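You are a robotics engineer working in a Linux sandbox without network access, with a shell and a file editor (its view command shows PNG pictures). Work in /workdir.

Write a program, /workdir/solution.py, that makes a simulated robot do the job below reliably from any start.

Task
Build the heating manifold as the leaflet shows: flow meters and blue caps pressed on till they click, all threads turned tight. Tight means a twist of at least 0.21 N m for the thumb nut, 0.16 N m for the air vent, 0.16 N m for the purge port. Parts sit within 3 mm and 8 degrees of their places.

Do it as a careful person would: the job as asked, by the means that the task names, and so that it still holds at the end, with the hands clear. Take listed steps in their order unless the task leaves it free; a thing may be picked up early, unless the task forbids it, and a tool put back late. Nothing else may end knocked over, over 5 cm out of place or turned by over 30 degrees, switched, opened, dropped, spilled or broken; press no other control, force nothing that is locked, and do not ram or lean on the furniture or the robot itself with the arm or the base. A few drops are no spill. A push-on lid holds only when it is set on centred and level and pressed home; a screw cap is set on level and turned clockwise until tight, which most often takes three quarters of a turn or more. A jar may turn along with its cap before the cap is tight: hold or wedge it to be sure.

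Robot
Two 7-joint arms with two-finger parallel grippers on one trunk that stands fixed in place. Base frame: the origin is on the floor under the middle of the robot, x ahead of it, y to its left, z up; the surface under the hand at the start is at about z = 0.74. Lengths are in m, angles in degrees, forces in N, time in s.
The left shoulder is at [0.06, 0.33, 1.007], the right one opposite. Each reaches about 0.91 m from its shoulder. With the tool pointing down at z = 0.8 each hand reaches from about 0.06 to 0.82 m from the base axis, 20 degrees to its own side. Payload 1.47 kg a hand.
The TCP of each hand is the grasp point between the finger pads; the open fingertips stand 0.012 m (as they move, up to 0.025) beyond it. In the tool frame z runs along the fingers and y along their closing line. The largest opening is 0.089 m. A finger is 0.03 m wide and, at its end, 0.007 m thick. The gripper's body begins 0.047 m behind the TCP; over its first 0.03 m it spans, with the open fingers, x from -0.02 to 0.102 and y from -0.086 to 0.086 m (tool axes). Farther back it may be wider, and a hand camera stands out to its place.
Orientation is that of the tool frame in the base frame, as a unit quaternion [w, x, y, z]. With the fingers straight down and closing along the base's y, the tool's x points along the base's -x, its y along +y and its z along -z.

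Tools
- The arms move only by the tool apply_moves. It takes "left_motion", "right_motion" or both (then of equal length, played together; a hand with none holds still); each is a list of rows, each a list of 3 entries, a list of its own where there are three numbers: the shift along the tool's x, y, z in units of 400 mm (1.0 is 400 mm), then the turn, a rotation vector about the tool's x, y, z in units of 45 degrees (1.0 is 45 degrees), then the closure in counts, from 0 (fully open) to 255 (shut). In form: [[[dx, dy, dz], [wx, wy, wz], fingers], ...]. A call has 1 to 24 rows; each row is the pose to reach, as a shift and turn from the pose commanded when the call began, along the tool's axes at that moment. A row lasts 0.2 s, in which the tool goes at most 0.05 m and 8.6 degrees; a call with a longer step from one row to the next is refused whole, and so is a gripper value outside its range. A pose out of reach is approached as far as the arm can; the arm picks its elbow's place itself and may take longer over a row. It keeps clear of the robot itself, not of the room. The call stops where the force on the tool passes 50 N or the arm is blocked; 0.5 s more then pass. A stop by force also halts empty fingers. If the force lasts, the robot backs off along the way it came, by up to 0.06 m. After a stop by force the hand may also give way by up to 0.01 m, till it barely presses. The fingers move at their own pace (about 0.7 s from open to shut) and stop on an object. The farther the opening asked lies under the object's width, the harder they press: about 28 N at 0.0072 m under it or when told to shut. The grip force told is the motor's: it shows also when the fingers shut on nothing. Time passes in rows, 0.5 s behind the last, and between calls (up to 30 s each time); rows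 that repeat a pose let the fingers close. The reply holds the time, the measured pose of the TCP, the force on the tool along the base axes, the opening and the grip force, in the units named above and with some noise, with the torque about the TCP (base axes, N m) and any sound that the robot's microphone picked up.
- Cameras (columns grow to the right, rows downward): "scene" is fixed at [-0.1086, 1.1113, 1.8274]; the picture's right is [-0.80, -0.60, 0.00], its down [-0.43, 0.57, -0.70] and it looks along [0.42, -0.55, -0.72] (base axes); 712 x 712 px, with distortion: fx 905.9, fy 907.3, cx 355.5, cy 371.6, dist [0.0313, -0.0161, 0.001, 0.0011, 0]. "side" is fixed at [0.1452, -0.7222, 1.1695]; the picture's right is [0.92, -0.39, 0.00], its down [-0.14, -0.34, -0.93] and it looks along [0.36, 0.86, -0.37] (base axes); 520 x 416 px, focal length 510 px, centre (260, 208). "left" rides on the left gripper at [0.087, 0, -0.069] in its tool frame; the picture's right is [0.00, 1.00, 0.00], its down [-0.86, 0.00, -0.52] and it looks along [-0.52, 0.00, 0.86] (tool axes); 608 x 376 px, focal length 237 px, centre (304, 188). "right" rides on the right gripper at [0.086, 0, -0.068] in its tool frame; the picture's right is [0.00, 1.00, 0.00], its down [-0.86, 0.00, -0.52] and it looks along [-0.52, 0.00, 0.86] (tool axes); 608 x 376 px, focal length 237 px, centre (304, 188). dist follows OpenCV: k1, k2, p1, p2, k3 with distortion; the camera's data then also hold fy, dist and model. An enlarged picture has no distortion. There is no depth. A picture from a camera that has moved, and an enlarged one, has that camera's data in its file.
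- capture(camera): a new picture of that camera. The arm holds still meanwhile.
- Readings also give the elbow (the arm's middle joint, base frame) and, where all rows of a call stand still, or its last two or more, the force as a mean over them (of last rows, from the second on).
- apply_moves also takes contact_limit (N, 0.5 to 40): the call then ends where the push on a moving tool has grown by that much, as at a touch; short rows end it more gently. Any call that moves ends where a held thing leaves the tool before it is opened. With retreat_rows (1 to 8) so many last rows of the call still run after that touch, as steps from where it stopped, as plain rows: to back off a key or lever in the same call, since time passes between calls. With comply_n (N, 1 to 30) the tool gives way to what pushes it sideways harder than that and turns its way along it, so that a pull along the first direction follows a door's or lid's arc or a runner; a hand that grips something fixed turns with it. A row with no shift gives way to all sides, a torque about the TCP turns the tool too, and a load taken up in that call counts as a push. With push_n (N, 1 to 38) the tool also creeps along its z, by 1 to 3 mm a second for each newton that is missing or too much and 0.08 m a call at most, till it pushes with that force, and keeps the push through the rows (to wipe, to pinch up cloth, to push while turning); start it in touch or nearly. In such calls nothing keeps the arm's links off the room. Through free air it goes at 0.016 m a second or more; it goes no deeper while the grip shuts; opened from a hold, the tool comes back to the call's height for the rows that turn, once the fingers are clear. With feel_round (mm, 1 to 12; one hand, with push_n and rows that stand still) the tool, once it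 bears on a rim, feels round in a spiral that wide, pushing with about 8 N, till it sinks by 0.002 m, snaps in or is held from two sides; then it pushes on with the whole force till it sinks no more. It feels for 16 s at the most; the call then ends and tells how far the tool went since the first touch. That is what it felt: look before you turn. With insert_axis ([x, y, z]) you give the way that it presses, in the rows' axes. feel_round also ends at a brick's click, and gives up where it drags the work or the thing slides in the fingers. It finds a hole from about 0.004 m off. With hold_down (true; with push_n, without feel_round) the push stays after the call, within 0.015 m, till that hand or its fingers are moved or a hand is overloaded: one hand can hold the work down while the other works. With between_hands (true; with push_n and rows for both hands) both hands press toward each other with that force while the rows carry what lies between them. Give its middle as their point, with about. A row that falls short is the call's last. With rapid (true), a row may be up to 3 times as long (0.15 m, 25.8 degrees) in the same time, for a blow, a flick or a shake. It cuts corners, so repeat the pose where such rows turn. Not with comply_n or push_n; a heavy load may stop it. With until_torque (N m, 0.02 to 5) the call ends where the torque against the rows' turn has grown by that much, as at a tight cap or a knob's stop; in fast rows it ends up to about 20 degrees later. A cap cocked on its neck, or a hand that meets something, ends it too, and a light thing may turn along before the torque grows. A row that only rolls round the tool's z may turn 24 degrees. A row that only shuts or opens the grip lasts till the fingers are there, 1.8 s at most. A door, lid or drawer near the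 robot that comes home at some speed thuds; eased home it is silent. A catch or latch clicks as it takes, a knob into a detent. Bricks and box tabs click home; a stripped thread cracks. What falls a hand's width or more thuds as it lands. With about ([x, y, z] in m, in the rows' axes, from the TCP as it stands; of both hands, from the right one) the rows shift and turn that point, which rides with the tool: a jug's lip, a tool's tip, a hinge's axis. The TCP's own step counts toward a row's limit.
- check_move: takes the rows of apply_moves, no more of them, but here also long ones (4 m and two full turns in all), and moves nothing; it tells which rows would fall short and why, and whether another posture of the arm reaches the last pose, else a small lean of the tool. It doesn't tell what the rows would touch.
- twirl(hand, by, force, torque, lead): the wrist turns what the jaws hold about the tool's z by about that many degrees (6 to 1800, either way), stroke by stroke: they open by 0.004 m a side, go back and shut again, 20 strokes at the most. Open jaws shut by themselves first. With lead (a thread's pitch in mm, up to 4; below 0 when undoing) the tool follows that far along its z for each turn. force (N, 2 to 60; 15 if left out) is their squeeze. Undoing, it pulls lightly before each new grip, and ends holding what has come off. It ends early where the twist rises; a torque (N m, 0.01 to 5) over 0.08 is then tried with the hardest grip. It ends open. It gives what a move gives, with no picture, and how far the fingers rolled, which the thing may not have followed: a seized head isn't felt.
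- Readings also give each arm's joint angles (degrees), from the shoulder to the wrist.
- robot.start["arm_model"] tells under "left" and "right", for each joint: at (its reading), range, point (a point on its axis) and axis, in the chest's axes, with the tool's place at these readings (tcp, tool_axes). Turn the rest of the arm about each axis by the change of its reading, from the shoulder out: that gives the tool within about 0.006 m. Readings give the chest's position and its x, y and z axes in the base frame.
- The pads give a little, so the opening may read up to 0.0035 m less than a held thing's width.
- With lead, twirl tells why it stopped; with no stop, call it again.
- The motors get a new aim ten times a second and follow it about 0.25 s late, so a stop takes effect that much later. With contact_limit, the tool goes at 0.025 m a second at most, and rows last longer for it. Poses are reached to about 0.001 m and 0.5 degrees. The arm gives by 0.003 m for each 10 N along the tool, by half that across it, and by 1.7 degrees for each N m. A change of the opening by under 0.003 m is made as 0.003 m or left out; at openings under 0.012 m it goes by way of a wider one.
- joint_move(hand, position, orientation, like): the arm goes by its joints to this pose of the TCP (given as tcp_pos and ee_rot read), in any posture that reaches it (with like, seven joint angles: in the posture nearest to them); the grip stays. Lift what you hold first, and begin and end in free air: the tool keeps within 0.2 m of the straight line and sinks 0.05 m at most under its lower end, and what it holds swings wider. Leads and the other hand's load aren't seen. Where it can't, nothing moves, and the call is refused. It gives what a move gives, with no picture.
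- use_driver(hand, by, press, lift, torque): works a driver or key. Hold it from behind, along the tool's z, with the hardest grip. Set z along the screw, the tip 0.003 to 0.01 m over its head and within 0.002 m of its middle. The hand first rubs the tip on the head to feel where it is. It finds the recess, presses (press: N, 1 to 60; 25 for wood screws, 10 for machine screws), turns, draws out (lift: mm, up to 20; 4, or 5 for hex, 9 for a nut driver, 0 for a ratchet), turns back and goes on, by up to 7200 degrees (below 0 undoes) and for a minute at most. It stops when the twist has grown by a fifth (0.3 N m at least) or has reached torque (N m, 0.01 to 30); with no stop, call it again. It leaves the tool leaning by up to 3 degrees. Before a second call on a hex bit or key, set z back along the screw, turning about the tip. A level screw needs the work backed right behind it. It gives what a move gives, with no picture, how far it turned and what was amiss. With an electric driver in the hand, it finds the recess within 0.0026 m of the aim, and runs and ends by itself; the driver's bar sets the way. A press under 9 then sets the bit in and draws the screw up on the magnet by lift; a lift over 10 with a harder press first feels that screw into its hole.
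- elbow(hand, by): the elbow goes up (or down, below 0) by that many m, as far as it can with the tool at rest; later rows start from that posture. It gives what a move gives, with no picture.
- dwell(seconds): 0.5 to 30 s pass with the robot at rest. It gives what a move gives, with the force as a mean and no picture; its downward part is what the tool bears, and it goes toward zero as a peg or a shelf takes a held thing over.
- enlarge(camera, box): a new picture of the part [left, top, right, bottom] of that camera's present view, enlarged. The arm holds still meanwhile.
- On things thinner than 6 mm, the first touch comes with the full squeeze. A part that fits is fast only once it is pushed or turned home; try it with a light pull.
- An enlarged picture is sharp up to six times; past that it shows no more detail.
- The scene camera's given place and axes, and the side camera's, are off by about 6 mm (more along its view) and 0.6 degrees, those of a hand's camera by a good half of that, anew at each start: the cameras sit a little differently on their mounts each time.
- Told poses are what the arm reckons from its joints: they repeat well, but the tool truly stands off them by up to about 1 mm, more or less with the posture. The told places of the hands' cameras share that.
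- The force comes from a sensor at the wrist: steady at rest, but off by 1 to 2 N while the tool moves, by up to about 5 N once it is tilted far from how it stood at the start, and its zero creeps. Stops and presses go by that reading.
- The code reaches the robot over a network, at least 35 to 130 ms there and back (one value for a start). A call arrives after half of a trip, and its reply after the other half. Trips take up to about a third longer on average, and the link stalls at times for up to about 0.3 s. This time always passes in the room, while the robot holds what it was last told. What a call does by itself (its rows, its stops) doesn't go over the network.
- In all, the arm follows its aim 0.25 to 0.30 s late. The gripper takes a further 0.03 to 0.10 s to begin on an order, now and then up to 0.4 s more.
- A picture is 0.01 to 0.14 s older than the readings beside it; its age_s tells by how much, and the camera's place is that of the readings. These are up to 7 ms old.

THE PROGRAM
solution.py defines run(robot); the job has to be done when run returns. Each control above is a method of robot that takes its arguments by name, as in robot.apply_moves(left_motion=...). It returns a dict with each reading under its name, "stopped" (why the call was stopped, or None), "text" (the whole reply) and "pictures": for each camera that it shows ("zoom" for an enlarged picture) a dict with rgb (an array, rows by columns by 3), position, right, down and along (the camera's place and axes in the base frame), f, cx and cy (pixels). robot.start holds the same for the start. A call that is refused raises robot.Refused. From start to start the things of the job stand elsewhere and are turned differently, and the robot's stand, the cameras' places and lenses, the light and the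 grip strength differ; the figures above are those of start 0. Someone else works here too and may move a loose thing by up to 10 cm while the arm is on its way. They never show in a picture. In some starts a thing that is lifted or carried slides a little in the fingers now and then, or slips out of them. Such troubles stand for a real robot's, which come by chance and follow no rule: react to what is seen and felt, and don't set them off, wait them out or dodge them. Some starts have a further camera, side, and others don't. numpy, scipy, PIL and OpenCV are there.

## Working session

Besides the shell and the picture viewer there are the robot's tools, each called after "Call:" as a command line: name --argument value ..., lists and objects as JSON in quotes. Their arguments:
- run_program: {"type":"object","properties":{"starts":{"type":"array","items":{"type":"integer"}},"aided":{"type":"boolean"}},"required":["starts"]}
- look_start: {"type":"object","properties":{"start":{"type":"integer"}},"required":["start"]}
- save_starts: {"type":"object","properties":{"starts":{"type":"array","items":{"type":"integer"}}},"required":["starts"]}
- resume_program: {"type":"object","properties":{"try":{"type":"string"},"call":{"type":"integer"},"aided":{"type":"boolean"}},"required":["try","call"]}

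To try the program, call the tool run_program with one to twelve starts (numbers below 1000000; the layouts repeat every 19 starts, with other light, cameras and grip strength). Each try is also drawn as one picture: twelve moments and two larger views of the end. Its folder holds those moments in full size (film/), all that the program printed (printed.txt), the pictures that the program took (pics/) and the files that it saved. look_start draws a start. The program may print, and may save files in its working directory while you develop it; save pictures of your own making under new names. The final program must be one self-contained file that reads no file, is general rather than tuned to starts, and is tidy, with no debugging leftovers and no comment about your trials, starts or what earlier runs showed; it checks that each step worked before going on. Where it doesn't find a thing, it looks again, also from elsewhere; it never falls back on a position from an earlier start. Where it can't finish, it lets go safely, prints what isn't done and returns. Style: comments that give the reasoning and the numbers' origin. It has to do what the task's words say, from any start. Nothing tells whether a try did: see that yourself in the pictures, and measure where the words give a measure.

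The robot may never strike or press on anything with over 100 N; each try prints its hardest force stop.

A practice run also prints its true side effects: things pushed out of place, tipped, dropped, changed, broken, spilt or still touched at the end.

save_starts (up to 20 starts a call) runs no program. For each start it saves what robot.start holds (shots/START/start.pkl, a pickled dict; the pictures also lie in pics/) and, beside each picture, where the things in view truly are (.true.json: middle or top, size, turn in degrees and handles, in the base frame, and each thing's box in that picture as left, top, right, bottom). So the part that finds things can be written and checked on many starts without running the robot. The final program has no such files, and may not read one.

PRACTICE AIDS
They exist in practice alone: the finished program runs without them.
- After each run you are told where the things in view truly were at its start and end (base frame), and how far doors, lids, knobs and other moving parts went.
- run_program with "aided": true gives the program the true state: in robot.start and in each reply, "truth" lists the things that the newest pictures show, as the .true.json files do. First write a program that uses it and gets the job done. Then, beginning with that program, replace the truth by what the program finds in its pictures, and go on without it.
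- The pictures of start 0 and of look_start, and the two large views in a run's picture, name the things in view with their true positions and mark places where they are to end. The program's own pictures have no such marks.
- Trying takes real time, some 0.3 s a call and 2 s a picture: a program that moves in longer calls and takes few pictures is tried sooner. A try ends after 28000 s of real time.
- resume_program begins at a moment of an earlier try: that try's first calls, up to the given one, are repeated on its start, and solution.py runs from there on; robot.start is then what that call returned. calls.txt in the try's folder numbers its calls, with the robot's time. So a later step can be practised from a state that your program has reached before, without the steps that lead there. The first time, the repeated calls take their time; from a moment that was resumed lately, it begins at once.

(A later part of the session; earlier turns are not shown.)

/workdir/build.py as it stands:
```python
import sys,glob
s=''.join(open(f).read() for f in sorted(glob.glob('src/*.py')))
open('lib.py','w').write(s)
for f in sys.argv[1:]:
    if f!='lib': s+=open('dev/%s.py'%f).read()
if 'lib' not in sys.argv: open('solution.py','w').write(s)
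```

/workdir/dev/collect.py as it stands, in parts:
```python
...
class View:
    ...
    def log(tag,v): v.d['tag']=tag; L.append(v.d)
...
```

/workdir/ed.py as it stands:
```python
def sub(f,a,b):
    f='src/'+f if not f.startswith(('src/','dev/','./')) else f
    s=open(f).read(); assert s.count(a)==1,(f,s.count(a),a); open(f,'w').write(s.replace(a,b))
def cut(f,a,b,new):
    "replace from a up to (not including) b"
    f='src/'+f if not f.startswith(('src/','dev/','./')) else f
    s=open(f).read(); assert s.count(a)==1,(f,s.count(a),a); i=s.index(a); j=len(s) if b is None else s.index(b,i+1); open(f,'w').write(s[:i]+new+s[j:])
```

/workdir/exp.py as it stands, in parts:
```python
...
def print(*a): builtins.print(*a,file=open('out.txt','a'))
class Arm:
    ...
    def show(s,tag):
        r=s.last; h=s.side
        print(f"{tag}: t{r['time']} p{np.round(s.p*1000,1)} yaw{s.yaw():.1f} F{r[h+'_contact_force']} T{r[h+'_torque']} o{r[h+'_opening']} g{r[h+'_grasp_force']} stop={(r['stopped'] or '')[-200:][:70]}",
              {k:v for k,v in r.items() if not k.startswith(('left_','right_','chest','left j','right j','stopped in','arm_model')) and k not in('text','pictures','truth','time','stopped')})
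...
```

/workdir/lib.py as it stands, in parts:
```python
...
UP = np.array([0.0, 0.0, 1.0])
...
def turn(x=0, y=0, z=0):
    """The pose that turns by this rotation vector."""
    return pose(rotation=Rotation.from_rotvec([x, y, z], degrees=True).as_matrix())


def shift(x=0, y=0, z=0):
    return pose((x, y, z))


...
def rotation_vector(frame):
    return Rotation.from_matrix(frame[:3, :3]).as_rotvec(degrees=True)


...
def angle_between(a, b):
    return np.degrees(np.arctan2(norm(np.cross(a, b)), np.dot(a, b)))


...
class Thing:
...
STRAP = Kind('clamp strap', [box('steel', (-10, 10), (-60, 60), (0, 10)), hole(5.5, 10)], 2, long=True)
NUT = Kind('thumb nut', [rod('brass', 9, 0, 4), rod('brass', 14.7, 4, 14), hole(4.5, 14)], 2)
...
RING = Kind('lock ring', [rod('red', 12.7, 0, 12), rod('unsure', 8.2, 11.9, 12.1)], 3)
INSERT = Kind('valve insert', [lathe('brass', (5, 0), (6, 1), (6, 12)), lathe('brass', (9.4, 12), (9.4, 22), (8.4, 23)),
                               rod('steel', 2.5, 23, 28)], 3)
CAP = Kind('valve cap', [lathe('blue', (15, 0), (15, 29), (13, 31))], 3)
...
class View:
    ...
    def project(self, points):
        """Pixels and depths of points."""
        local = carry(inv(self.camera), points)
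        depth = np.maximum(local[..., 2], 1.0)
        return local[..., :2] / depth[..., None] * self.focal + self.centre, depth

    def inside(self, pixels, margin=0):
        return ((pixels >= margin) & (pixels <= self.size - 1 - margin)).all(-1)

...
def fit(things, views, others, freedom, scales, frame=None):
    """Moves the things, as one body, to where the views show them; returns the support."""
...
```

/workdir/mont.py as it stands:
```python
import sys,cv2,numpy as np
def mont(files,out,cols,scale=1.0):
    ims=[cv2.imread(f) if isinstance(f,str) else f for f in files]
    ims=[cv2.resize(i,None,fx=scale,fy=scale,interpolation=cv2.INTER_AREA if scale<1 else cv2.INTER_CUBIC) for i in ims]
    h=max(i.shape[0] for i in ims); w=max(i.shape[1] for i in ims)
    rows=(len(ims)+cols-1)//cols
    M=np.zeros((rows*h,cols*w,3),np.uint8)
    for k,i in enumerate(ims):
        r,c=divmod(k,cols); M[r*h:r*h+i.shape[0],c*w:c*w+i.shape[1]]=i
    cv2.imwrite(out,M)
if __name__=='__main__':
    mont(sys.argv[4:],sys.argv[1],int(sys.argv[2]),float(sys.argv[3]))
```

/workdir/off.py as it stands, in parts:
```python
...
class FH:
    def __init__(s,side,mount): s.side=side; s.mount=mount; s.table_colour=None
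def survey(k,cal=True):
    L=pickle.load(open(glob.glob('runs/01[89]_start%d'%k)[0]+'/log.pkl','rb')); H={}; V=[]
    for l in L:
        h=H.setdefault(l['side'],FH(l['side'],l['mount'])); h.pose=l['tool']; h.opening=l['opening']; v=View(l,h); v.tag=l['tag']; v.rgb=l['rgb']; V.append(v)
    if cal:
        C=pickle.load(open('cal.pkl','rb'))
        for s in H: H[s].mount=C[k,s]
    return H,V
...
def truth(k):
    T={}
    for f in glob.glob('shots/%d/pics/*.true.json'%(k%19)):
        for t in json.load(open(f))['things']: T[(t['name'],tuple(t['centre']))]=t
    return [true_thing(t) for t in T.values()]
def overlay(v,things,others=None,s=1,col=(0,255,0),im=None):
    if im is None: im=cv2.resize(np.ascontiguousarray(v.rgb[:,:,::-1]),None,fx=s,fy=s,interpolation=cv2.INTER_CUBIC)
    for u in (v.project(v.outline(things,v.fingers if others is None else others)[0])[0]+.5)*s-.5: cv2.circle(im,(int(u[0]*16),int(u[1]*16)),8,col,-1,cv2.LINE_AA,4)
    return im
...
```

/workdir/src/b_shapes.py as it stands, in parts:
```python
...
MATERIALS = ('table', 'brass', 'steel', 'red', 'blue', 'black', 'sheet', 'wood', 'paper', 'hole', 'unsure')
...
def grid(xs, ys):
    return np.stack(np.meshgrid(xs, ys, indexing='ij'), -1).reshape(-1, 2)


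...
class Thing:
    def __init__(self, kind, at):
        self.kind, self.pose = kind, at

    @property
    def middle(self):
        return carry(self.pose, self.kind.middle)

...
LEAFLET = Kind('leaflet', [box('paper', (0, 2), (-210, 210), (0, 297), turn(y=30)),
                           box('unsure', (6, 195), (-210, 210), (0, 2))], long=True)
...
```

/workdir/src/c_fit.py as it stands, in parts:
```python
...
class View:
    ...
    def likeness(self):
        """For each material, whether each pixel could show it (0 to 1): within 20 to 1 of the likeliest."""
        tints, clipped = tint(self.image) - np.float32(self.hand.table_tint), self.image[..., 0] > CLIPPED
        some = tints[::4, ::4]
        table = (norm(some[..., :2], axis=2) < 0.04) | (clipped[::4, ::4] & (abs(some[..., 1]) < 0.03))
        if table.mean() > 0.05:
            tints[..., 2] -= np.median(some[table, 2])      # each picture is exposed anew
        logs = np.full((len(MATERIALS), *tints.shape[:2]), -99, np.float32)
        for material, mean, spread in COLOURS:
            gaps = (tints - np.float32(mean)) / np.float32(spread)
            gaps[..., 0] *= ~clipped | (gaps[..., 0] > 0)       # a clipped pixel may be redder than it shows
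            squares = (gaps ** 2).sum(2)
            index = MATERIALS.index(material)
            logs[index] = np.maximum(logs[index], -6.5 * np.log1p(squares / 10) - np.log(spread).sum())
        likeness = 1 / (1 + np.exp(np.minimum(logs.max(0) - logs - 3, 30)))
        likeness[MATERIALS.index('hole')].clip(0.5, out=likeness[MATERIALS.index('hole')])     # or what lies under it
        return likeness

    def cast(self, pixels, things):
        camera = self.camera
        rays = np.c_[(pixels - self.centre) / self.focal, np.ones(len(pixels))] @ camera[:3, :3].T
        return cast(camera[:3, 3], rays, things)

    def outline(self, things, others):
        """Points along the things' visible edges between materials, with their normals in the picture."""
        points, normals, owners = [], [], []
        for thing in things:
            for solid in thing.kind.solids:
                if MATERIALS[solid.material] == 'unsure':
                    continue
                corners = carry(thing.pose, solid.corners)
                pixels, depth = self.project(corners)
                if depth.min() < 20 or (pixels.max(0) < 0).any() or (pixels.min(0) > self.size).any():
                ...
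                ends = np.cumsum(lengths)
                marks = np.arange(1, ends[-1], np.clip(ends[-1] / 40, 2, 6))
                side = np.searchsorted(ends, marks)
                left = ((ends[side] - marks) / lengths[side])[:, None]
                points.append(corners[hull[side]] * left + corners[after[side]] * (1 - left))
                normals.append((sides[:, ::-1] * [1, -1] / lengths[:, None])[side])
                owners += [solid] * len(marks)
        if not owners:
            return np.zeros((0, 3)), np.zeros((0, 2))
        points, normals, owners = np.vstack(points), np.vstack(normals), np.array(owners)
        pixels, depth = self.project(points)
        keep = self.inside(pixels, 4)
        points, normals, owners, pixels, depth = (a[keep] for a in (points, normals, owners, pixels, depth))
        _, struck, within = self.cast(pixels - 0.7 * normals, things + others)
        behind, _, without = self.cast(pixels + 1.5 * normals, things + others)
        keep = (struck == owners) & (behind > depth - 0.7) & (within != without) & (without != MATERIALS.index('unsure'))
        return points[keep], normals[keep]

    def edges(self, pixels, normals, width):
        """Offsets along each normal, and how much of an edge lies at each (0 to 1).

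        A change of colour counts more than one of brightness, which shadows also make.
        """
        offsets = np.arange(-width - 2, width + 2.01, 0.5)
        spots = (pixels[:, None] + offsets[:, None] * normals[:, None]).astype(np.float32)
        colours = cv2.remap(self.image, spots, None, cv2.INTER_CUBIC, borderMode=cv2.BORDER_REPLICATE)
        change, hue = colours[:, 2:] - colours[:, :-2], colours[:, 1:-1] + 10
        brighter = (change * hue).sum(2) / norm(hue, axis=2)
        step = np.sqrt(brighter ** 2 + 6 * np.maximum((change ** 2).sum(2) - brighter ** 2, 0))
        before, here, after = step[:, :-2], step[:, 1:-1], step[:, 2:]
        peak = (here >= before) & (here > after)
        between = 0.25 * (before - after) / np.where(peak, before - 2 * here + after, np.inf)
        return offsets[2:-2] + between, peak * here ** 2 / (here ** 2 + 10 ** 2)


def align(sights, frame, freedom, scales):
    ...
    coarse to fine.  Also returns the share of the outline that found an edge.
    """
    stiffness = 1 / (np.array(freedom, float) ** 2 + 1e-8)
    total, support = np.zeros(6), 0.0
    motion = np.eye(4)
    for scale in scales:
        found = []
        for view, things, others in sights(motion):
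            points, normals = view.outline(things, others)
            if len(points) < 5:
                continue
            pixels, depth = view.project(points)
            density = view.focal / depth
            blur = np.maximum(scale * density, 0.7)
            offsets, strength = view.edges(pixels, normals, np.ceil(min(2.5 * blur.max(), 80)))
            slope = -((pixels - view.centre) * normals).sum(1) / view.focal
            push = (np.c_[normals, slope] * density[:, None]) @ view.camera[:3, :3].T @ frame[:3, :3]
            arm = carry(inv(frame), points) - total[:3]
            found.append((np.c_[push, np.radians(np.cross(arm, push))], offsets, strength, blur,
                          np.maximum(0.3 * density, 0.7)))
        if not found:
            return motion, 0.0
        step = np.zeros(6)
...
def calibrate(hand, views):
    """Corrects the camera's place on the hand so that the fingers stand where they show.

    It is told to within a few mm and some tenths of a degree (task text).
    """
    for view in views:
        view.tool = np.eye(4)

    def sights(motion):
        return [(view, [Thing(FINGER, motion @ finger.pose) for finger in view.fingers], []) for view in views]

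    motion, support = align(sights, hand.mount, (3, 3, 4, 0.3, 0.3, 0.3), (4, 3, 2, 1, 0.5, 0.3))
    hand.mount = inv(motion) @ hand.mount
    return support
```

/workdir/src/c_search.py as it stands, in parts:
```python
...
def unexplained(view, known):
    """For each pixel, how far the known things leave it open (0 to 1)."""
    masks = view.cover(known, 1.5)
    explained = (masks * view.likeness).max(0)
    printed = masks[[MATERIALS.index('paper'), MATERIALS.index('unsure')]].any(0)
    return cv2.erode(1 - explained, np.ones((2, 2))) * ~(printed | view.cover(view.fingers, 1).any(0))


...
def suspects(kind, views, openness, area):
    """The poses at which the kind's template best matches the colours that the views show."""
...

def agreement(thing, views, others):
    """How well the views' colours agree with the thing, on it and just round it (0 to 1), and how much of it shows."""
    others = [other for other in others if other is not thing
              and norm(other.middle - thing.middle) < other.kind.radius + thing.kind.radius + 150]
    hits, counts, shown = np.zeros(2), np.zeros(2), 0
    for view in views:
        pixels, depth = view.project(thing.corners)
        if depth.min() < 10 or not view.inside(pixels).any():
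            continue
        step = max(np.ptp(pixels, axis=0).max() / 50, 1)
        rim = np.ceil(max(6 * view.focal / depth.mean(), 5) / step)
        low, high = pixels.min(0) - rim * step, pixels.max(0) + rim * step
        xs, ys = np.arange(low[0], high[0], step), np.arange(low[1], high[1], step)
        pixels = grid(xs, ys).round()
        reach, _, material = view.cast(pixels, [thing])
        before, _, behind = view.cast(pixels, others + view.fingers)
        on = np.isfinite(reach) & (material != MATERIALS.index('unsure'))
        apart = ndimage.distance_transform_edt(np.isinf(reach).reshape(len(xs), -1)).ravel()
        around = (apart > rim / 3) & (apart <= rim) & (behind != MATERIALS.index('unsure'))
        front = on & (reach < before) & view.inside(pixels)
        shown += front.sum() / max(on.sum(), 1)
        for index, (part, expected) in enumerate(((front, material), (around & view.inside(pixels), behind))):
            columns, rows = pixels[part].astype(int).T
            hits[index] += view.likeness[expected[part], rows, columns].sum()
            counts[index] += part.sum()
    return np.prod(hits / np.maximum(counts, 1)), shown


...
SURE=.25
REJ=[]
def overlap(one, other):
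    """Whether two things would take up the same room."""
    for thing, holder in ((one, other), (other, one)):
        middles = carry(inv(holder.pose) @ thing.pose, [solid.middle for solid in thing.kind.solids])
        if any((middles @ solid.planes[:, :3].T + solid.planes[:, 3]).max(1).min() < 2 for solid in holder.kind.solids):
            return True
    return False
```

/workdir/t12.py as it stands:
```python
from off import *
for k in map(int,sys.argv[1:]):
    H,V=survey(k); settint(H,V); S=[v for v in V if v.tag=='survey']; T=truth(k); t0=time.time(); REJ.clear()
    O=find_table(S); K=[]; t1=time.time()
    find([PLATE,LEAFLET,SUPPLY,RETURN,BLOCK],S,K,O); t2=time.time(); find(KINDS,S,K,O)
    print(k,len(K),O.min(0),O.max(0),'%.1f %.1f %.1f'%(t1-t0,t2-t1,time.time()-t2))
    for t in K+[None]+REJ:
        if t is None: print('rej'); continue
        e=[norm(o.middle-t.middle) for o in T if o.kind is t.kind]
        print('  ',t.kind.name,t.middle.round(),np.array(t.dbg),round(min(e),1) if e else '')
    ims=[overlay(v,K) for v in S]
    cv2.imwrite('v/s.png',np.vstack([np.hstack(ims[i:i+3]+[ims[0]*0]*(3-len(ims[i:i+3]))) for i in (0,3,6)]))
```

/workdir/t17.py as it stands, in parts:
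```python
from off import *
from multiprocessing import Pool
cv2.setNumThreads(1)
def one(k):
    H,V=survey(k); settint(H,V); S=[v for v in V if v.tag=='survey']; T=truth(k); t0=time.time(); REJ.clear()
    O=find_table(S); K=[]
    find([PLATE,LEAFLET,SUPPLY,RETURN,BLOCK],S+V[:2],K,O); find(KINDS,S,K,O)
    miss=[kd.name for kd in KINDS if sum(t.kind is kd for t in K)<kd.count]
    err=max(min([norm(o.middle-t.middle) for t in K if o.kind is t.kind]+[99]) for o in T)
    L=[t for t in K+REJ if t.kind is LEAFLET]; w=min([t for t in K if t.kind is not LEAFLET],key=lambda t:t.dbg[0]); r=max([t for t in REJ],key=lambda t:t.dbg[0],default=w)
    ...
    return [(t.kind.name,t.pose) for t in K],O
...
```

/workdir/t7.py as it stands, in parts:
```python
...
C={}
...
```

View /workdir/v/a.png

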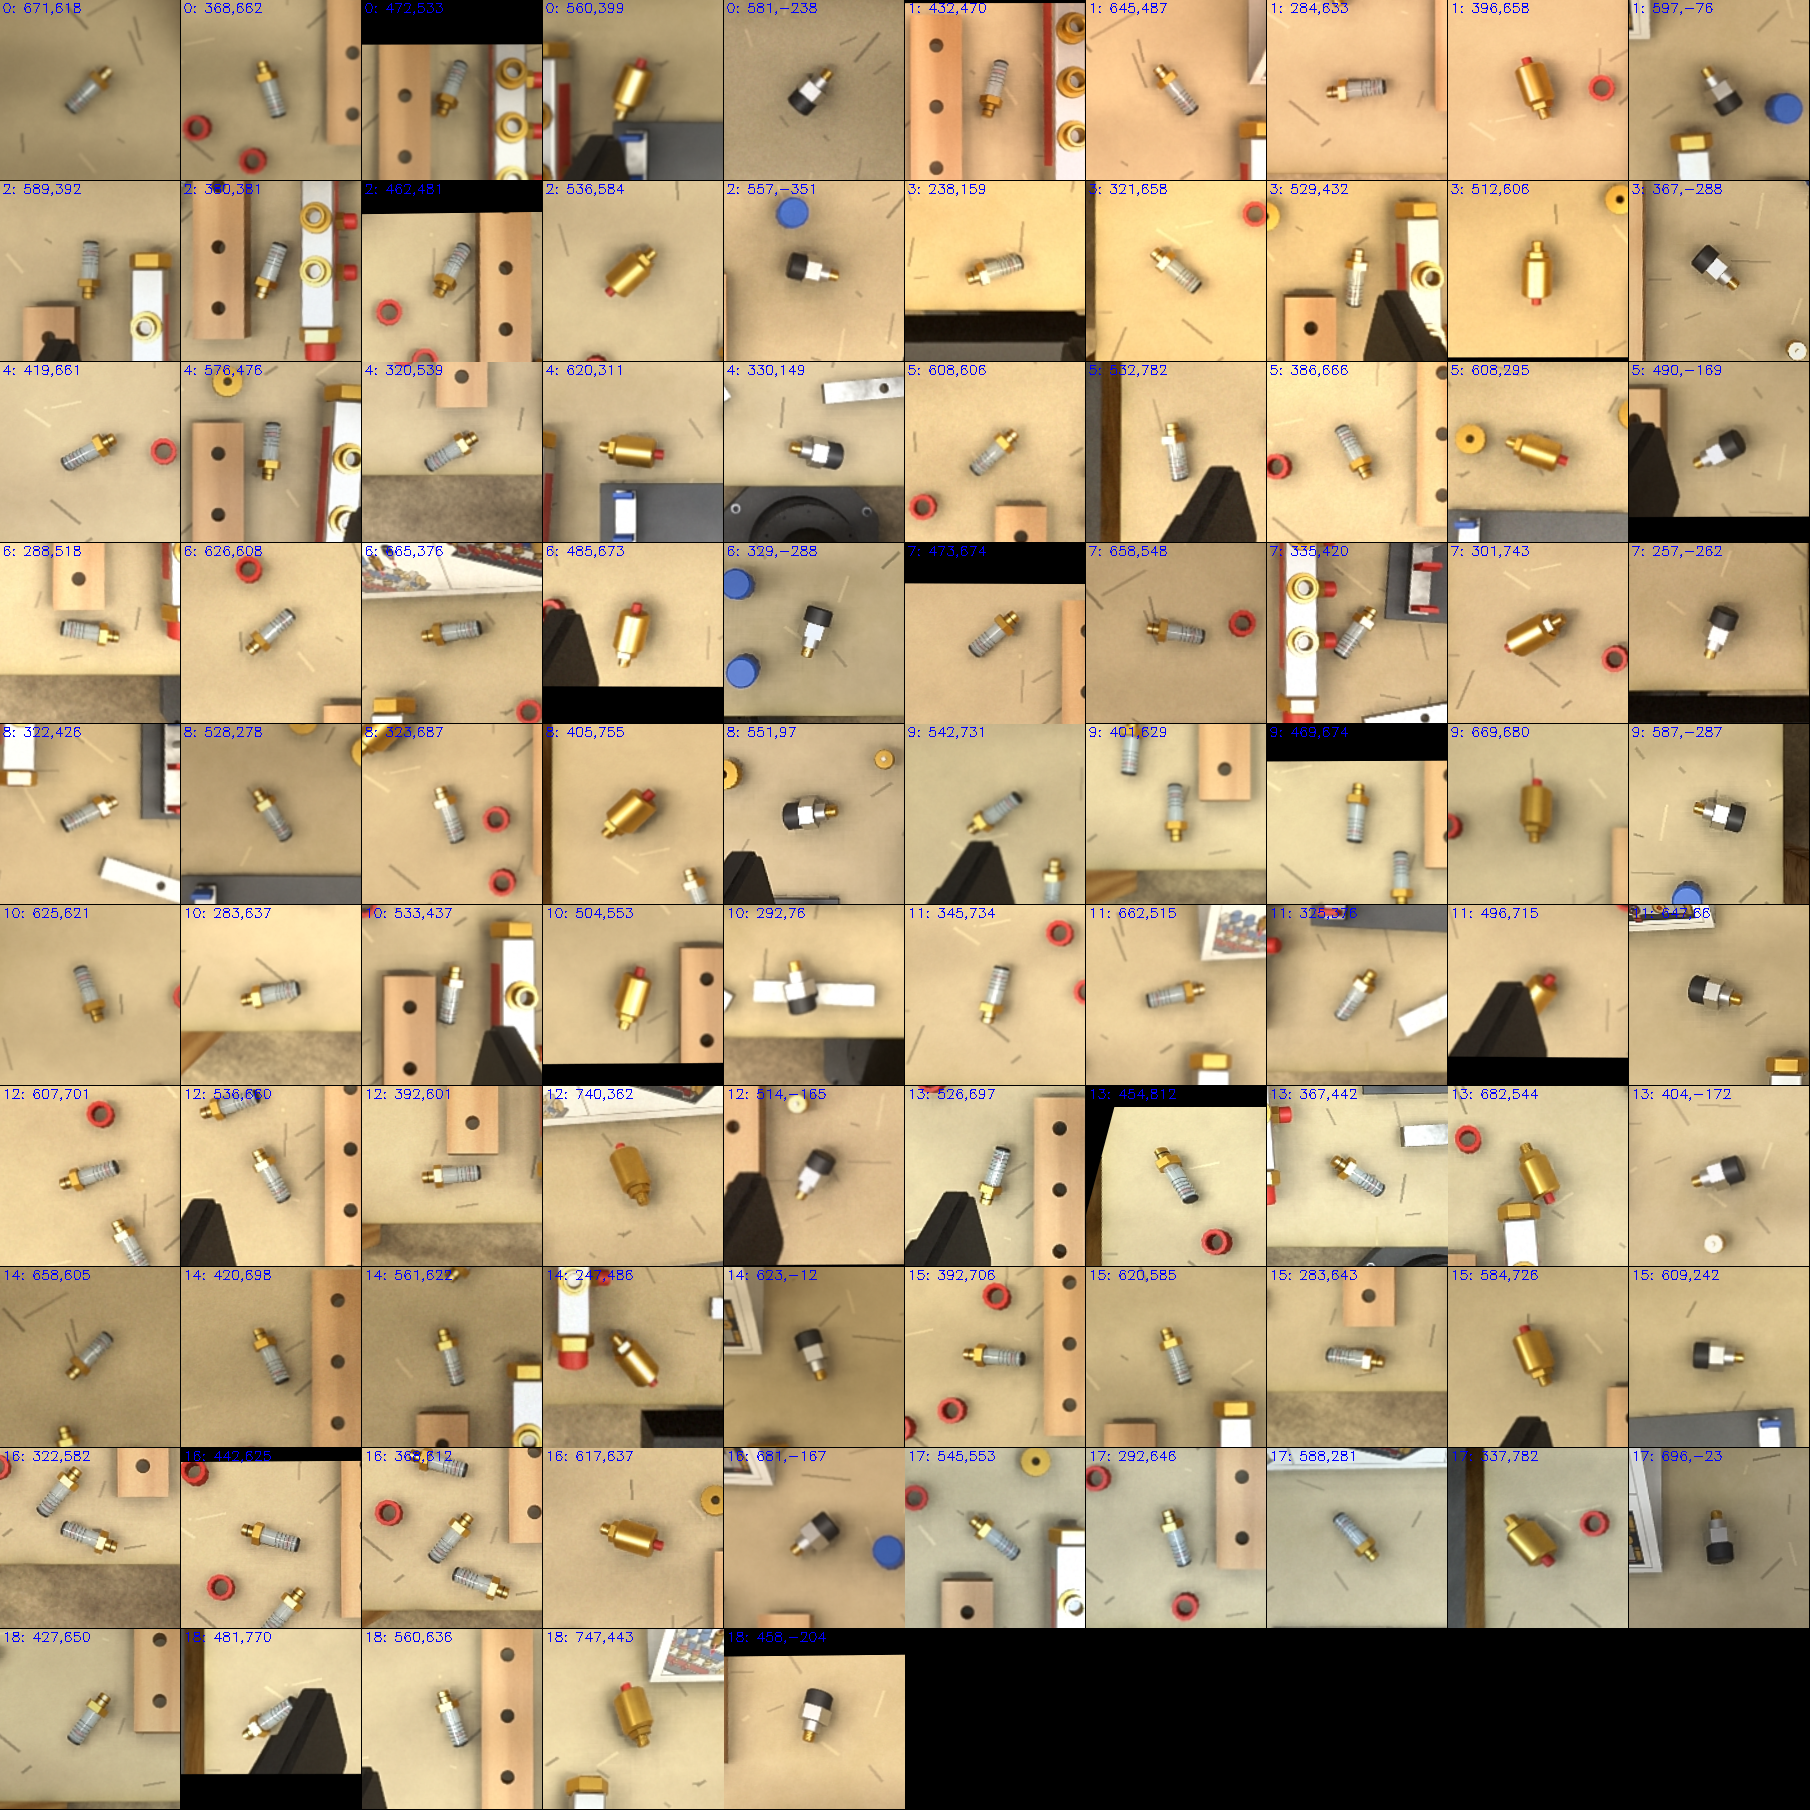

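```bash
cd /workdir
cat > t21.py <<'E'
from off import *
st=pickle.load(open('shots/3/start.pkl','rb')); print(json.dumps(st['arm_model'],default=str)[:2600])
def posture(tool,S):
    z=tool[:3,2]; fl=tool[:3,3]-247*z-S; out=fl*[1,1,0]; out/=norm(out); off=out
    for _ in range(4):
        w=fl-76*off; d=norm(w); out=w*[1,1,0]/norm(w[:2])
        el=np.arcsin(w[2]/d)-np.arccos(np.clip((351**2+d*d-298**2)/(702*d),-1,1))-np.radians(12.7)
        f=out*np.cos(el)+UP*np.sin(el); off=f-z*(f@z); off/=norm(off)
    return d,angle_between(f,z),np.degrees(np.arctan2(off@tool[:3,1],off@tool[:3,0])),np.degrees(np.arctan2(np.cross(f,z)@np.cross(out,-UP)*0+z@np.cross(UP,out),-z@np.cross(f,np.cross(UP,out))))
L=pickle.load(open('runs/018_start3/log.pkl','rb'))
for l in L:
    if l['tag'] in('start','full'): print(l['side'],l['tool'][:3,3],np.array(posture(l['tool'],np.array([60,330*(1 if l['side']=='left' else -1),267]))),l['joints'])
E
python3 t21.py; cat runs/016_start12/printed.txt | cut -c1-260 | head -40
```

```text
{"left": {"at": [27.11, -6.09, 2.05, 116.13, 0.22, 70.04, -151.0], "range": [[-175.0, 175.0], [-116.0, 118.0], [-175.0, 175.0], [-3.0, 181.0], [-175.0, 175.0], [-95.0, 178.0], [-175.0, 175.0]], "point": [[0.06, 0.33, 0.0], [0.06, 0.33, 0.0], [0.0323, 0.3442, 0.2913], [0.0779, 0.3187, 0.2969], [0.3822, 0.1492, 0.2524], [0.3822, 0.1492, 0.2524], [0.4485, 0.1124, 0.1553]], "axis": [[0.0, 0.0, -1.0], [0.4557, 0.8902, 0.0], [0.0945, -0.0484, -0.9943], [0.4871, 0.8733, 0.0038], [-0.8211, 0.4565, 0.3426], [0.486, 0.874, 0.0003], [0.001, -0.0009, 1.0]], "slides": [false, false, false, false, false, false, false], "tcp": [0.4484, 0.1125, 0.0055], "tool_axes": [[-1.0, 0.0013, 0.001], [0.0013, 1.0, 0.0009], [-0.001, 0.0009, -1.0]]}, "right": {"at": [79.95, -31.73, -49.07, 127.1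, -24.14, 76.23, -138.46], "range": [[-175.0, 175.0], [-116.0, 118.0], [-175.0, 175.0], [-3.0, 181.0], [-175.0, 175.0], [-95.0, 178.0], [-175.0, 175.0]], "point": [[0.06, -0.33, 0.0], [0.06, -0.33, 0.0], [0.0331, -0.4817, 0.2492], [0.0773, -0.4598, 0.2673], [0.3597, -0.2515, 0.2544], [0.3597, -0.2515, 0.2544], [0.4165, -0.201, 0.1574]], "axis": [[0.0, 0.0, 1.0], [-0.9847, 0.1745, 0.0], [-0.0917, -0.5178, 0.8505], [-0.533, 0.747, 0.3973], [0.7262, 0.6449, -0.2382], [-0.6639, 0.7478, 0.0002], [-0.0002, 0.0001, -1.0]], "slides": [false, false, false, false, false, false, false], "tcp": [0.4164, -0.201, 0.0076], "tool_axes": [[-1.0, -0.001, 0.0002], [-0.001, 1.0, 0.0001], [-0.0002, 0.0001, -1.0]]}}
left [448.3 112.7 272.5] [ 447.52   70.1  -150.82   -0.06] [  27.1   -6.1    2.1  116.1    0.2   70.  -151. ]
right [ 416.6 -200.9  274.5] [395.89  70.75 160.21   0.  ] [  80.   -31.7  -49.1  127.1  -24.1   76.2 -138.5]
left [299.9 250.4 299.4] [279.87  73.36  24.42   6.03] [ -6.2 -63.9  18.1 152.2  15.7  75.5   2.2]
left [550.7 250.  301.1] [371.16  32.77  17.54  10.22] [-21.5 -19.4  30.4 133.9   8.2  32.5   4.2]
left [548.  560.3 299.4] [420.43  38.62 -44.21 -23.5 ] [-24.5  -6.6  -4.6 122.8  22.7  38.2 -43.7]
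left [299.9 559.8 299.4] [336.62  67.42 -55.04 -12.84] [-38.4 -38.4 -10.  141.4   5.3  66.2 -48.3]
right [ 300.  -279.8  300.3] [276.72  74.46 -16.51  -4.61] [ 20.3 -62.   -2.6 153.2  -7.8  74.9  19.8]
right [ 550.  -279.8  299.9] [364.35  31.72 -11.15  -6.34] [ 17.3 -17.9 -10.1 135.  -12.3  32.2  15.5]
right [549.4 -19.7 300.9] [464.81  43.75 -53.45 -26.82] [ 23.9   2.3  13.9 111.7 -27.7  44.   54. ]
right [299.8 -20.7 300.2] [384.8   65.79 -63.83 -14.01] [ 38.2 -25.1  17.5 131.   -5.3  64.4  56.4]
Traceback (most recent call last):
  File "solution.py", line 187, in run
    go(h,tool_pose((x,y,300),180,31)); log('full',h.view()); log('survey',h.view([76,0,532,282]))
                                                  ~~~~~~^^
  File "solution.py", line 121, in view
    return View(self.reply['pictures']['zoom' if box else self.side], self)
  File "solution.py", line 176, in __init__
    def __init__(s,p,h): s.d=dict(rgb=p['rgb'],f=p['f'],cx=p['cx'],cy=p['cy'],tool=h.pose,opening=h.opening,side=h.side,mount=h.mount,joints=h.read('joint angles'),truth=h.reply.get('truth'))
                                                                                   ^^^^^^
  File "solution.py", line 98, in pose
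    w, x, y, z = self.read('ee_rot')
                 ~~~~~~~~~^^^^^^^^^^
  File "solution.py", line 94, in read
    return np.array(self.reply[f'{self.side}_{name}'])
                    ~~~~~~~~~~^^^^^^^^^^^^^^^^^^^^^^^
KeyError: 'left_ee_rot'
```

```bash
cd /workdir && cat > t22.py <<'E'
from off import *
C=pickle.load(open('cal.pkl','rb')); D=[]
for k in range(19):
    H,V=survey(k,False)
    for s,h in H.items():
        d=C[k,s]@inv(h.mount); D.append(np.r_[C[k,s][:3,3]-h.mount[:3,3],rotation_vector(d)])
D=np.array(D); print(D.mean(0),D.std(0)/6)
R=pickle.load(open('found.pkl','rb'))
for dl in (0,-.16):
  E={}
  for k in range(0,19,2):
    H,V=survey(k); T=truth(k)
    for h in H.values(): h.mount=shift(z=25)@turn(y=dl)@shift(z=-25)@h.mount
    for v in V:
        if v.tag not in('survey','start'): continue
        for t in T:
            if t.kind in(NUT,RING,CAP,INSERT,STRAP) and v.inside(v.project(t.middle)[0],20):
                c=Thing(t.kind,t.pose); s=fit([c],[v],[],(5,5,0,0,0,3),(2,1,.5))
                if s>.7: E.setdefault((v.tag,v.hand.side,round(v.tool[0,3]/250) if v.tag=='survey' else 0),[]).append((c.middle-t.middle)[:2])
  for n,e in sorted(E.items()): print(dl,n,len(e),np.median(e,0),np.std(e,0))
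E
python3 t22.py
```

```text
[-0.28 -0.2  -0.83 -0.04 -0.15 -0.07] [0.42 0.36 0.56 0.03 0.02 0.03]
0 ('start', 'left', 0) 76 [2.25 0.21] [1.62 1.26]
0 ('start', 'right', 0) 68 [ 1.62 -0.02] [1.28 1.09]
0 ('survey', 'left', 1) 55 [-1.   -0.36] [0.82 0.52]
0 ('survey', 'left', 2) 57 [-1.67 -0.15] [0.83 0.72]
0 ('survey', 'right', 1) 58 [-0.81  0.08] [1.07 0.83]
0 ('survey', 'right', 2) 52 [-1.23  0.51] [0.95 0.84]
-0.16 ('start', 'left', 0) 76 [3.14 0.16] [1.74 1.53]
-0.16 ('start', 'right', 0) 68 [2.8  0.04] [1.42 1.34]
-0.16 ('survey', 'left', 1) 55 [-1.75 -0.36] [0.82 0.55]
-0.16 ('survey', 'left', 2) 57 [-2.5  -0.08] [0.85 0.77]
-0.16 ('survey', 'right', 1) 57 [-1.64  0.08] [1.08 0.84]
-0.16 ('survey', 'right', 2) 52 [-2.04  0.45] [0.96 0.81]
```

```bash
cd /workdir && python3 - <<'E'
from ed import *
sub('c_fit.py','''    hand.mount = inv(motion) @ hand.mount
''','''    # Against parts at measured places, the fingers alone give a pitch that is 0.17 degrees short.
    hand.mount = shift(z=25) @ turn(y=0.17) @ shift(z=-25) @ inv(motion) @ hand.mount
''')
cut('c_search.py','def agreement','SURE=','''def neighbours(thing, others, gap=150):
    return [other for other in others if other is not thing
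            and norm(other.middle - thing.middle) < other.kind.radius + thing.kind.radius + gap]


def agreement(thing, views, others):
    """How well the views' colours bear the thing out (0 to 1), and how much of it they show.

    It must have its own colours, other ones than the place would have without it, and end
    where it should: 2 to 6 mm outside its outline the surroundings show.
    """
    others = neighbours(thing, others)
    hits, counts, shown = np.zeros(3), np.zeros(3), 0
    for view in views:
        pixels, depth = view.project(thing.corners)
        if depth.min() < 10 or not view.inside(pixels).any():
            continue
        step = max(np.ptp(pixels, axis=0).max() / 50, 1)
        rim = np.ceil(max(6 * view.focal / depth.mean(), 5) / step)
        xs, ys = (np.arange(low, high, step) for low, high in zip(pixels.min(0) - rim * step, pixels.max(0) + rim * step))
        pixels = grid(xs, ys).round()
        reach, _, material = view.cast(pixels, [thing])
        before, _, behind = view.cast(pixels, others + view.fingers)
        apart = ndimage.distance_transform_edt(np.isinf(reach).reshape(len(xs), -1)).ravel()
        on = np.isfinite(reach) & (material != MATERIALS.index('unsure'))
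        front = on & (reach < before) & view.inside(pixels)
        around = (apart > rim / 3) & (apart <= rim) & (behind != MATERIALS.index('unsure')) & view.inside(pixels)
        shown += front.sum() / max(on.sum(), 1)
        for index, (part, expected) in enumerate(((front, material), (around, behind), (front, behind))):
            columns, rows = pixels[part].astype(int).T
            hits[index] += view.likeness[expected[part], rows, columns].sum()
            counts[index] += part.sum()
    own, surroundings, anyway = hits / np.maximum(counts, 1)
    return own * surroundings * min((1 - anyway) / 0.4, 1), shown


def settle(thing, views, others, play=6):
    """Fits a resting thing from at most about play mm off; returns the support.

    One that lies on another thing may also be higher or lower than thought, and slanted.
    """
    views = [view for view in views if view.inside(view.project(thing.corners)[0]).any()]
    scales = [scale for scale in (8, 4, 2, 1, 0.5) if scale <= play * 0.7]
    loose = 2 * thing.perched
    return fit([thing], views, neighbours(thing, others), (play, play, loose, loose, loose, play), scales)


def perch(thing, others):
    """Raises a small thing onto whatever long thing is under its middle."""
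    supports = [other for other in others if other.kind.long and other.kind is not LEAFLET]
    drop = cast(thing.middle * (1, 1, 0) + UP * 200, -UP[None], supports)[0][0]
    if np.isfinite(drop) and thing.kind.radius < 100:
        thing.pose, thing.perched = shift(z=200 - drop) @ thing.pose, True


def find(kinds, views, known, area):
    """Adds to known the things of these kinds that it lacks and the views show, the surest first.

    What is found explains its pixels away, so a further round may bring out more.
    """
    def wanted(kind):
        return sum(thing.kind is kind for thing in known) < kind.count

    kinds = [kind for kind in kinds if wanted(kind)]
    openness = [unexplained(view, known) for view in views] if kinds else []
    judged = []
    for kind in kinds:
        for thing in suspects(kind, views, openness, area):
            perch(thing, known)
            if agreement(thing, views, known)[0] > 0.15:
                support = settle(thing, views, known, 12 if kind.long else 6)
                colour, shown = agreement(thing, views, known)
                judged.append((colour * support * min(shown / min(0.6, 40 / kind.radius), 1), thing, colour, support, shown))
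    new = []
    for sureness, thing, *rest in sorted(judged, key=lambda pair: -pair[0]):
        thing.dbg=(sureness,*rest)
        # Real things mostly score 0.4 to 0.8, chance likenesses under 0.3; doubtful ones wait a round.
        if (sureness > (0.35 if new else SURE) and wanted(thing.kind)
                and not any(overlap(thing, other) for other in known)):
            known.append(thing)
            new.append(thing)
        elif not any(overlap(thing, other) for other in known): REJ.append(thing)
    return new + find(kinds, views, known, area) if new else []
''')
sub('b_shapes.py','''        self.kind, self.pose = kind, at
''','''        self.kind, self.pose = kind, at
        self.perched = False        # it rests on another thing
''')
E
python3 t7.py >/dev/null; OMP_NUM_THREADS=1 python3 t17.py | cut -c1-250
```

```text
0 24 [ 180. -340.  875.  830.] [] err 1.8 worst supply bar [0.45 0.69 0.65 3.23] rej clamp strap [316. 276.   5.] [0.28 0.62 0.46 3.  ] leaf (array([703., 281., 129.]), array([0.4 , 0.66, 0.61, 1.33])) 9s
1 24 [ 180. -390.  870.  780.] [] err 1.5 worst return bar [0.43 0.63 0.68 5.22] rej leaflet [658. 197. 129.] [0.29 0.46 0.62 1.8 ] leaf (array([658., 197., 129.]), array([0.29, 0.46, 0.62, 1.8 ])) 10s
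3 24 [ 180. -440.  870.  730.] [] err 5.2 worst flow meter [0.35 0.64 0.55 2.55] rej lock ring [ 180. -430.    6.] [0.1  0.21 0.47 1.3 ] leaf (array([665., 137., 129.]), array([0.47, 0.6 , 0.78, 1.47])) 8s
2 24 [ 180. -490.  870.  680.] [] err 1.6 worst supply bar [0.45 0.64 0.71 3.77] rej leaflet [727.  50. 129.] [0.35 0.54 0.64 1.21] leaf (array([727.,  50., 129.]), array([0.35, 0.54, 0.64, 1.21])) 10s
4 24 [ 180. -390.  870.  780.] [] err 1.6 worst supply bar [0.48 0.66 0.73 3.55] rej purge port [390. 122.  13.] [0.18 0.41 0.43 2.  ] leaf (array([748., 160., 129.]), array([0.54, 0.75, 0.72, 1.32])) 9s
5 24 [ 180. -340.  870.  830.] [] err 2.8 worst supply bar [0.45 0.66 0.69 3.23] rej valve insert [693. -44.  14.] [0.27 0.52 0.52 2.96] leaf (array([711., 157., 129.]), array([0.36, 0.54, 0.68, 1.16])) 9s
6 24 [ 180. -390.  865.  780.] [] err 7.6 worst flow meter [0.36 0.56 0.64 2.  ] rej air vent [236. 753.  15.] [0.2  0.47 0.44 1.  ] leaf (array([717., 271., 129.]), array([0.51, 0.69, 0.74, 1.23])) 9s
7 24 [ 180. -340.  870.  830.] [] err 1.6 worst return bar [0.47 0.71 0.66 4.53] rej leaflet [661. 216. 129.] [0.26 0.41 0.63 1.41] leaf (array([661., 216., 129.]), array([0.26, 0.41, 0.63, 1.41])) 10s
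8 24 [ 180. -340.  870.  830.] [] err 1.8 worst return bar [0.41 0.6  0.68 4.95] rej air vent [186. 810.  15.] [0.19 0.41 0.46 1.  ] leaf (array([673., 223., 129.]), array([0.45, 0.66, 0.68, 1.81])) 9s
9 24 [ 180. -340.  870.  830.] [] err 1.7 worst return bar [0.44 0.65 0.69 5.35] rej thumb nut [332. 684.   7.] [0.24 0.54 0.45 1.  ] leaf (array([802., 358., 129.]), array([0.37, 0.56, 0.66, 0.52])) 8s
11 24 [ 180. -340.  870.  830.] [] err 1.3 worst purge port [0.45 0.65 0.69 2.75] rej leaflet [719. 278. 129.] [0.33 0.52 0.64 0.84] leaf (array([719., 278., 129.]), array([0.33, 0.52, 0.64, 0.84])) 10s
10 24 [ 180. -440.  875.  730.] [] err 2.3 worst clamp strap [0.39 0.74 0.54 2.66] rej leaflet [709. 186. 129.] [0.31 0.5  0.61 1.45] leaf (array([709., 186., 129.]), array([0.31, 0.5 , 0.61, 1.45])) 12s
12 24 [ 180. -340.  870.  830.] [] err 2.0 worst return bar [0.43 0.65 0.67 5.35] rej thumb nut [333. 689.   7.] [0.25 0.56 0.44 1.  ] leaf (array([814., 311., 129.]), array([0.39, 0.52, 0.75, 0.6 ])) 9s
13 24 [ 180. -290.  870.  880.] [] err 1.6 worst supply bar [0.47 0.65 0.73 3.53] rej thumb nut [284. 776.   7.] [0.18 0.44 0.42 1.  ] leaf (array([776., 243., 129.]), array([0.4 , 0.58, 0.68, 1.23])) 9s
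15 24 [ 180. -290.  865.  880.] [] err 1.2 worst return bar [0.5  0.7  0.72 4.32] rej air vent [237. 807.  15.] [0.22 0.52 0.44 1.  ] leaf (array([732., 333., 129.]), array([0.45, 0.62, 0.73, 1.26])) 8s
14 24 [ 180. -290.  870.  880.] [] err 2.3 worst return bar [0.41 0.66 0.63 4.69] rej leaflet [638. 245. 129.] [0.3  0.47 0.64 1.88] leaf (array([638., 245., 129.]), array([0.3 , 0.47, 0.64, 1.88])) 9s
16 24 [ 180. -390.  865.  780.] [] err 2.0 worst supply bar [0.44 0.61 0.71 3.8 ] rej air vent [286. 720.  15.] [0.22 0.5  0.44 1.  ] leaf (array([747.,  85., 129.]), array([0.45, 0.71, 0.64, 1.36])) 9s
17 24 [ 180. -340.  855.  830.] [] err 2.2 worst air vent [0.4  0.59 0.69 1.  ] rej leaflet [671. 247. 129.] [0.27 0.43 0.63 1.44] leaf (array([671., 247., 129.]), array([0.27, 0.43, 0.63, 1.44])) 10s
18 24 [ 180. -340.  870.  830.] [] err 1.9 worst supply bar [0.47 0.66 0.71 3.58] rej thumb nut [331. 690.   7.] [0.25 0.54 0.46 1.  ] leaf (array([800., 220., 129.]), array([0.46, 0.6 , 0.77, 0.86])) 9s
```

```bash
cd /workdir && python3 - <<'E'
from ed import *
sub('c_fit.py','''        """Points along the things' visible edges between materials, with their normals in the picture."""''',
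'''        """Points along the things' visible edges between materials, their normals in the picture,
        and which of them border on the table."""''')
sub('c_fit.py',"            return np.zeros((0, 3)), np.zeros((0, 2))\n","            return [], [], []\n")
sub('c_fit.py',"        return points[keep], normals[keep]\n","        return points[keep], normals[keep], without[keep] == 0\n")
sub('c_fit.py',"    def edges(self, pixels, normals, width):","    def edges(self, pixels, normals, bordering, width):")
sub('c_fit.py','''        A change of colour counts more than one of brightness, which shadows also make.
''','''        A change of colour counts more than one of brightness, which shadows also make.
        Where the table should begin, a line without its colour behind it is likely print.
''')
sub('c_fit.py','''        return offsets[2:-2] + between, peak * here ** 2 / (here ** 2 + 10 ** 2)
''','''        strength = peak * here ** 2 / (here ** 2 + 10 ** 2)
        if self.hand.table_tint is not None and bordering.any():
            table = cv2.remap(self.likeness[0], spots[bordering], None, cv2.INTER_LINEAR, borderMode=cv2.BORDER_REPLICATE)
            strength[bordering] *= 0.2 + 0.8 * ndimage.maximum_filter1d(table, 9, origin=-4)[:, 2:-2]
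        return offsets[2:-2] + between, strength
''')
sub('c_fit.py',"            points, normals = view.outline(things, others)","            points, normals, bordering = view.outline(things, others)")
sub('c_fit.py',"view.edges(pixels, normals, np.ceil","view.edges(pixels, normals, bordering, np.ceil")
sub('c_fit.py','''        likeness[MATERIALS.index('hole')].clip(0.5, out=likeness[MATERIALS.index('hole')])     # or what lies under it
''','''        hole, paper = MATERIALS.index('hole'), MATERIALS.index('paper')
        likeness[hole] = np.maximum(likeness[hole], 0.5)                        # it may show what is under it
        likeness[paper] = np.maximum(likeness[paper], 0.5 * (1 - likeness[0]))  # it is printed in all colours
''')
sub('./off.py',"s.table_colour=None","s.table_tint=None")
sub('./off.py',"v.project(v.outline(things,v.fingers if others is None else others)[0])","v.project(np.reshape(v.outline(things,v.fingers if others is None else others)[0],(-1,3)))")
E
OMP_NUM_THREADS=1 python3 t17.py | cut -c1-250
```

```text
1 24 [ 180. -390.  870.  780.] [] err 1.5 worst return bar [0.43 0.63 0.67 5.22] rej thumb nut [184. 766.   7.] [0.14 0.42 0.33 0.91] leaf (array([651., 204., 129.]), array([0.45, 0.66, 0.68, 1.83])) 9s
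0 24 [ 180. -340.  875.  830.] [] err 1.8 worst supply bar [0.45 0.69 0.65 3.23] rej clamp strap [317. 275.   5.] [0.27 0.61 0.44 3.  ] leaf (array([695., 289., 129.]), array([0.55, 0.79, 0.7 , 1.35])) 9s
2 24 [ 180. -490.  870.  680.] [] err 1.6 worst supply bar [0.45 0.63 0.7  3.78] rej clamp strap [324. 128.   5.] [0.11 0.34 0.32 2.29] leaf (array([722.,  57., 129.]), array([0.5 , 0.72, 0.69, 1.21])) 9s
3 24 [ 180. -440.  870.  730.] [] err 1.4 worst supply bar [0.47 0.66 0.71 3.09] rej purge port [199. 373.  24.] [0.08 0.23 0.35 2.09] leaf (array([665., 137., 129.]), array([0.5 , 0.66, 0.75, 1.47])) 9s
5 24 [ 180. -340.  870.  830.] [] err 1.9 worst supply bar [0.44 0.65 0.68 3.23] rej thumb nut [239. 775.   7.] [0.19 0.48 0.4  1.  ] leaf (array([705., 156., 129.]), array([0.48, 0.69, 0.7 , 1.17])) 9s
4 24 [ 180. -390.  870.  780.] [] err 1.6 worst supply bar [0.48 0.66 0.72 3.55] rej purge port [390. 122.  13.] [0.15 0.41 0.37 2.  ] leaf (array([746., 161., 129.]), array([0.54, 0.78, 0.7 , 1.3 ])) 9s
6 24 [ 180. -390.  865.  780.] [] err 2.4 worst return bar [0.46 0.68 0.67 5.32] rej valve insert [240. 731.  14.] [0.18 0.43 0.42 1.  ] leaf (array([710., 278., 129.]), array([0.44, 0.75, 0.58, 1.21])) 10s
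7 24 [ 180. -340.  870.  830.] [] err 1.6 worst return bar [0.46 0.71 0.65 4.53] rej air vent [187. 809.  15.] [0.18 0.44 0.41 1.  ] leaf (array([652., 222., 129.]), array([0.47, 0.78, 0.61, 1.49])) 11s
8 24 [ 180. -340.  870.  830.] [] err 1.9 worst return bar [0.4  0.6  0.66 4.95] rej air vent [189. 805.  15.] [0.18 0.48 0.38 1.  ] leaf (array([661., 228., 129.]), array([0.42, 0.78, 0.54, 1.9 ])) 12s
9 24 [ 180. -340.  870.  830.] [] err 1.6 worst return bar [0.44 0.64 0.68 5.35] rej thumb nut [333. 684.   7.] [0.23 0.54 0.43 1.  ] leaf (array([798., 359., 129.]), array([0.48, 0.69, 0.7 , 0.56])) 11s
11 24 [ 180. -340.  870.  830.] [] err 1.3 worst purge port [0.45 0.65 0.69 2.74] rej clamp strap [345.  58.   5.] [0.28 0.51 0.56 1.79] leaf (array([710., 282., 129.]), array([0.46, 0.74, 0.63, 0.92])) 11s
10 24 [ 180. -440.  875.  730.] [] err 2.3 worst clamp strap [0.37 0.71 0.52 2.67] rej air vent [229. 718.  15.] [0.18 0.44 0.41 1.  ] leaf (array([699., 186., 129.]), array([0.41, 0.77, 0.53, 1.49])) 12s
12 24 [ 180. -340.  870.  830.] [] err 2.0 worst return bar [0.43 0.65 0.66 5.36] rej thumb nut [331. 689.   7.] [0.2  0.51 0.4  1.  ] leaf (array([807., 307., 129.]), array([0.48, 0.68, 0.7 , 0.67])) 10s
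13 24 [ 180. -290.  870.  880.] [] err 1.7 worst supply bar [0.47 0.65 0.72 3.53] rej thumb nut [283. 779.   7.] [0.15 0.42 0.36 1.  ] leaf (array([769., 239., 129.]), array([0.48, 0.74, 0.66, 1.25])) 10s
14 23 [ 180. -290.  870.  880.] ['thumb nut'] err 99.0 worst return bar [0.4  0.66 0.61 4.69] rej air vent [212. 804.  32.] [0.14 0.36 0.38 1.  ] leaf (array([628., 250., 129.]), array([0.44, 0.79, 0.55, 1.93])) 9s
15 24 [ 180. -290.  865.  880.] [] err 1.2 worst return bar [0.5  0.7  0.71 4.32] rej clamp strap [329. 259.   5.] [0.2  0.48 0.43 3.  ] leaf (array([728., 328., 129.]), array([0.43, 0.66, 0.64, 1.26])) 9s
16 24 [ 180. -390.  865.  780.] [] err 2.0 worst supply bar [0.43 0.61 0.7  3.79] rej air vent [286. 720.  15.] [0.18 0.5  0.35 1.  ] leaf (array([745.,  84., 129.]), array([0.45, 0.75, 0.6 , 1.38])) 9s
17 24 [ 180. -340.  855.  830.] [] err 2.2 worst return bar [0.46 0.67 0.69 4.19] rej clamp strap [251. 291.   5.] [0.22 0.52 0.42 3.  ] leaf (array([660., 245., 129.]), array([0.43, 0.69, 0.62, 1.5 ])) 9s
18 24 [ 180. -340.  870.  830.] [] err 1.9 worst supply bar [0.47 0.66 0.71 3.58] rej thumb nut [330. 689.   7.] [0.22 0.53 0.4  1.  ] leaf (array([794., 218., 129.]), array([0.5 , 0.76, 0.67, 0.88])) 9s
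```

```bash
cd /workdir && sed -i 's/find(\[PLATE,LEAFLET,SUPPLY,RETURN,BLOCK\],S,K,O)/find([PLATE,LEAFLET,SUPPLY,RETURN,BLOCK],S+V[:2],K,O)/' t12.py && python3 t12.py 14 | grep -i nut; python3 -c "
from off import *
print([t.middle for t in truth(14) if t.kind is NUT])"
```

```text
   thumb nut [584. 333.   7.] [0.63 0.84 0.75 2.99] 0.8
[array([536., 467.,   7.]), array([584., 334.,   7.])]
```

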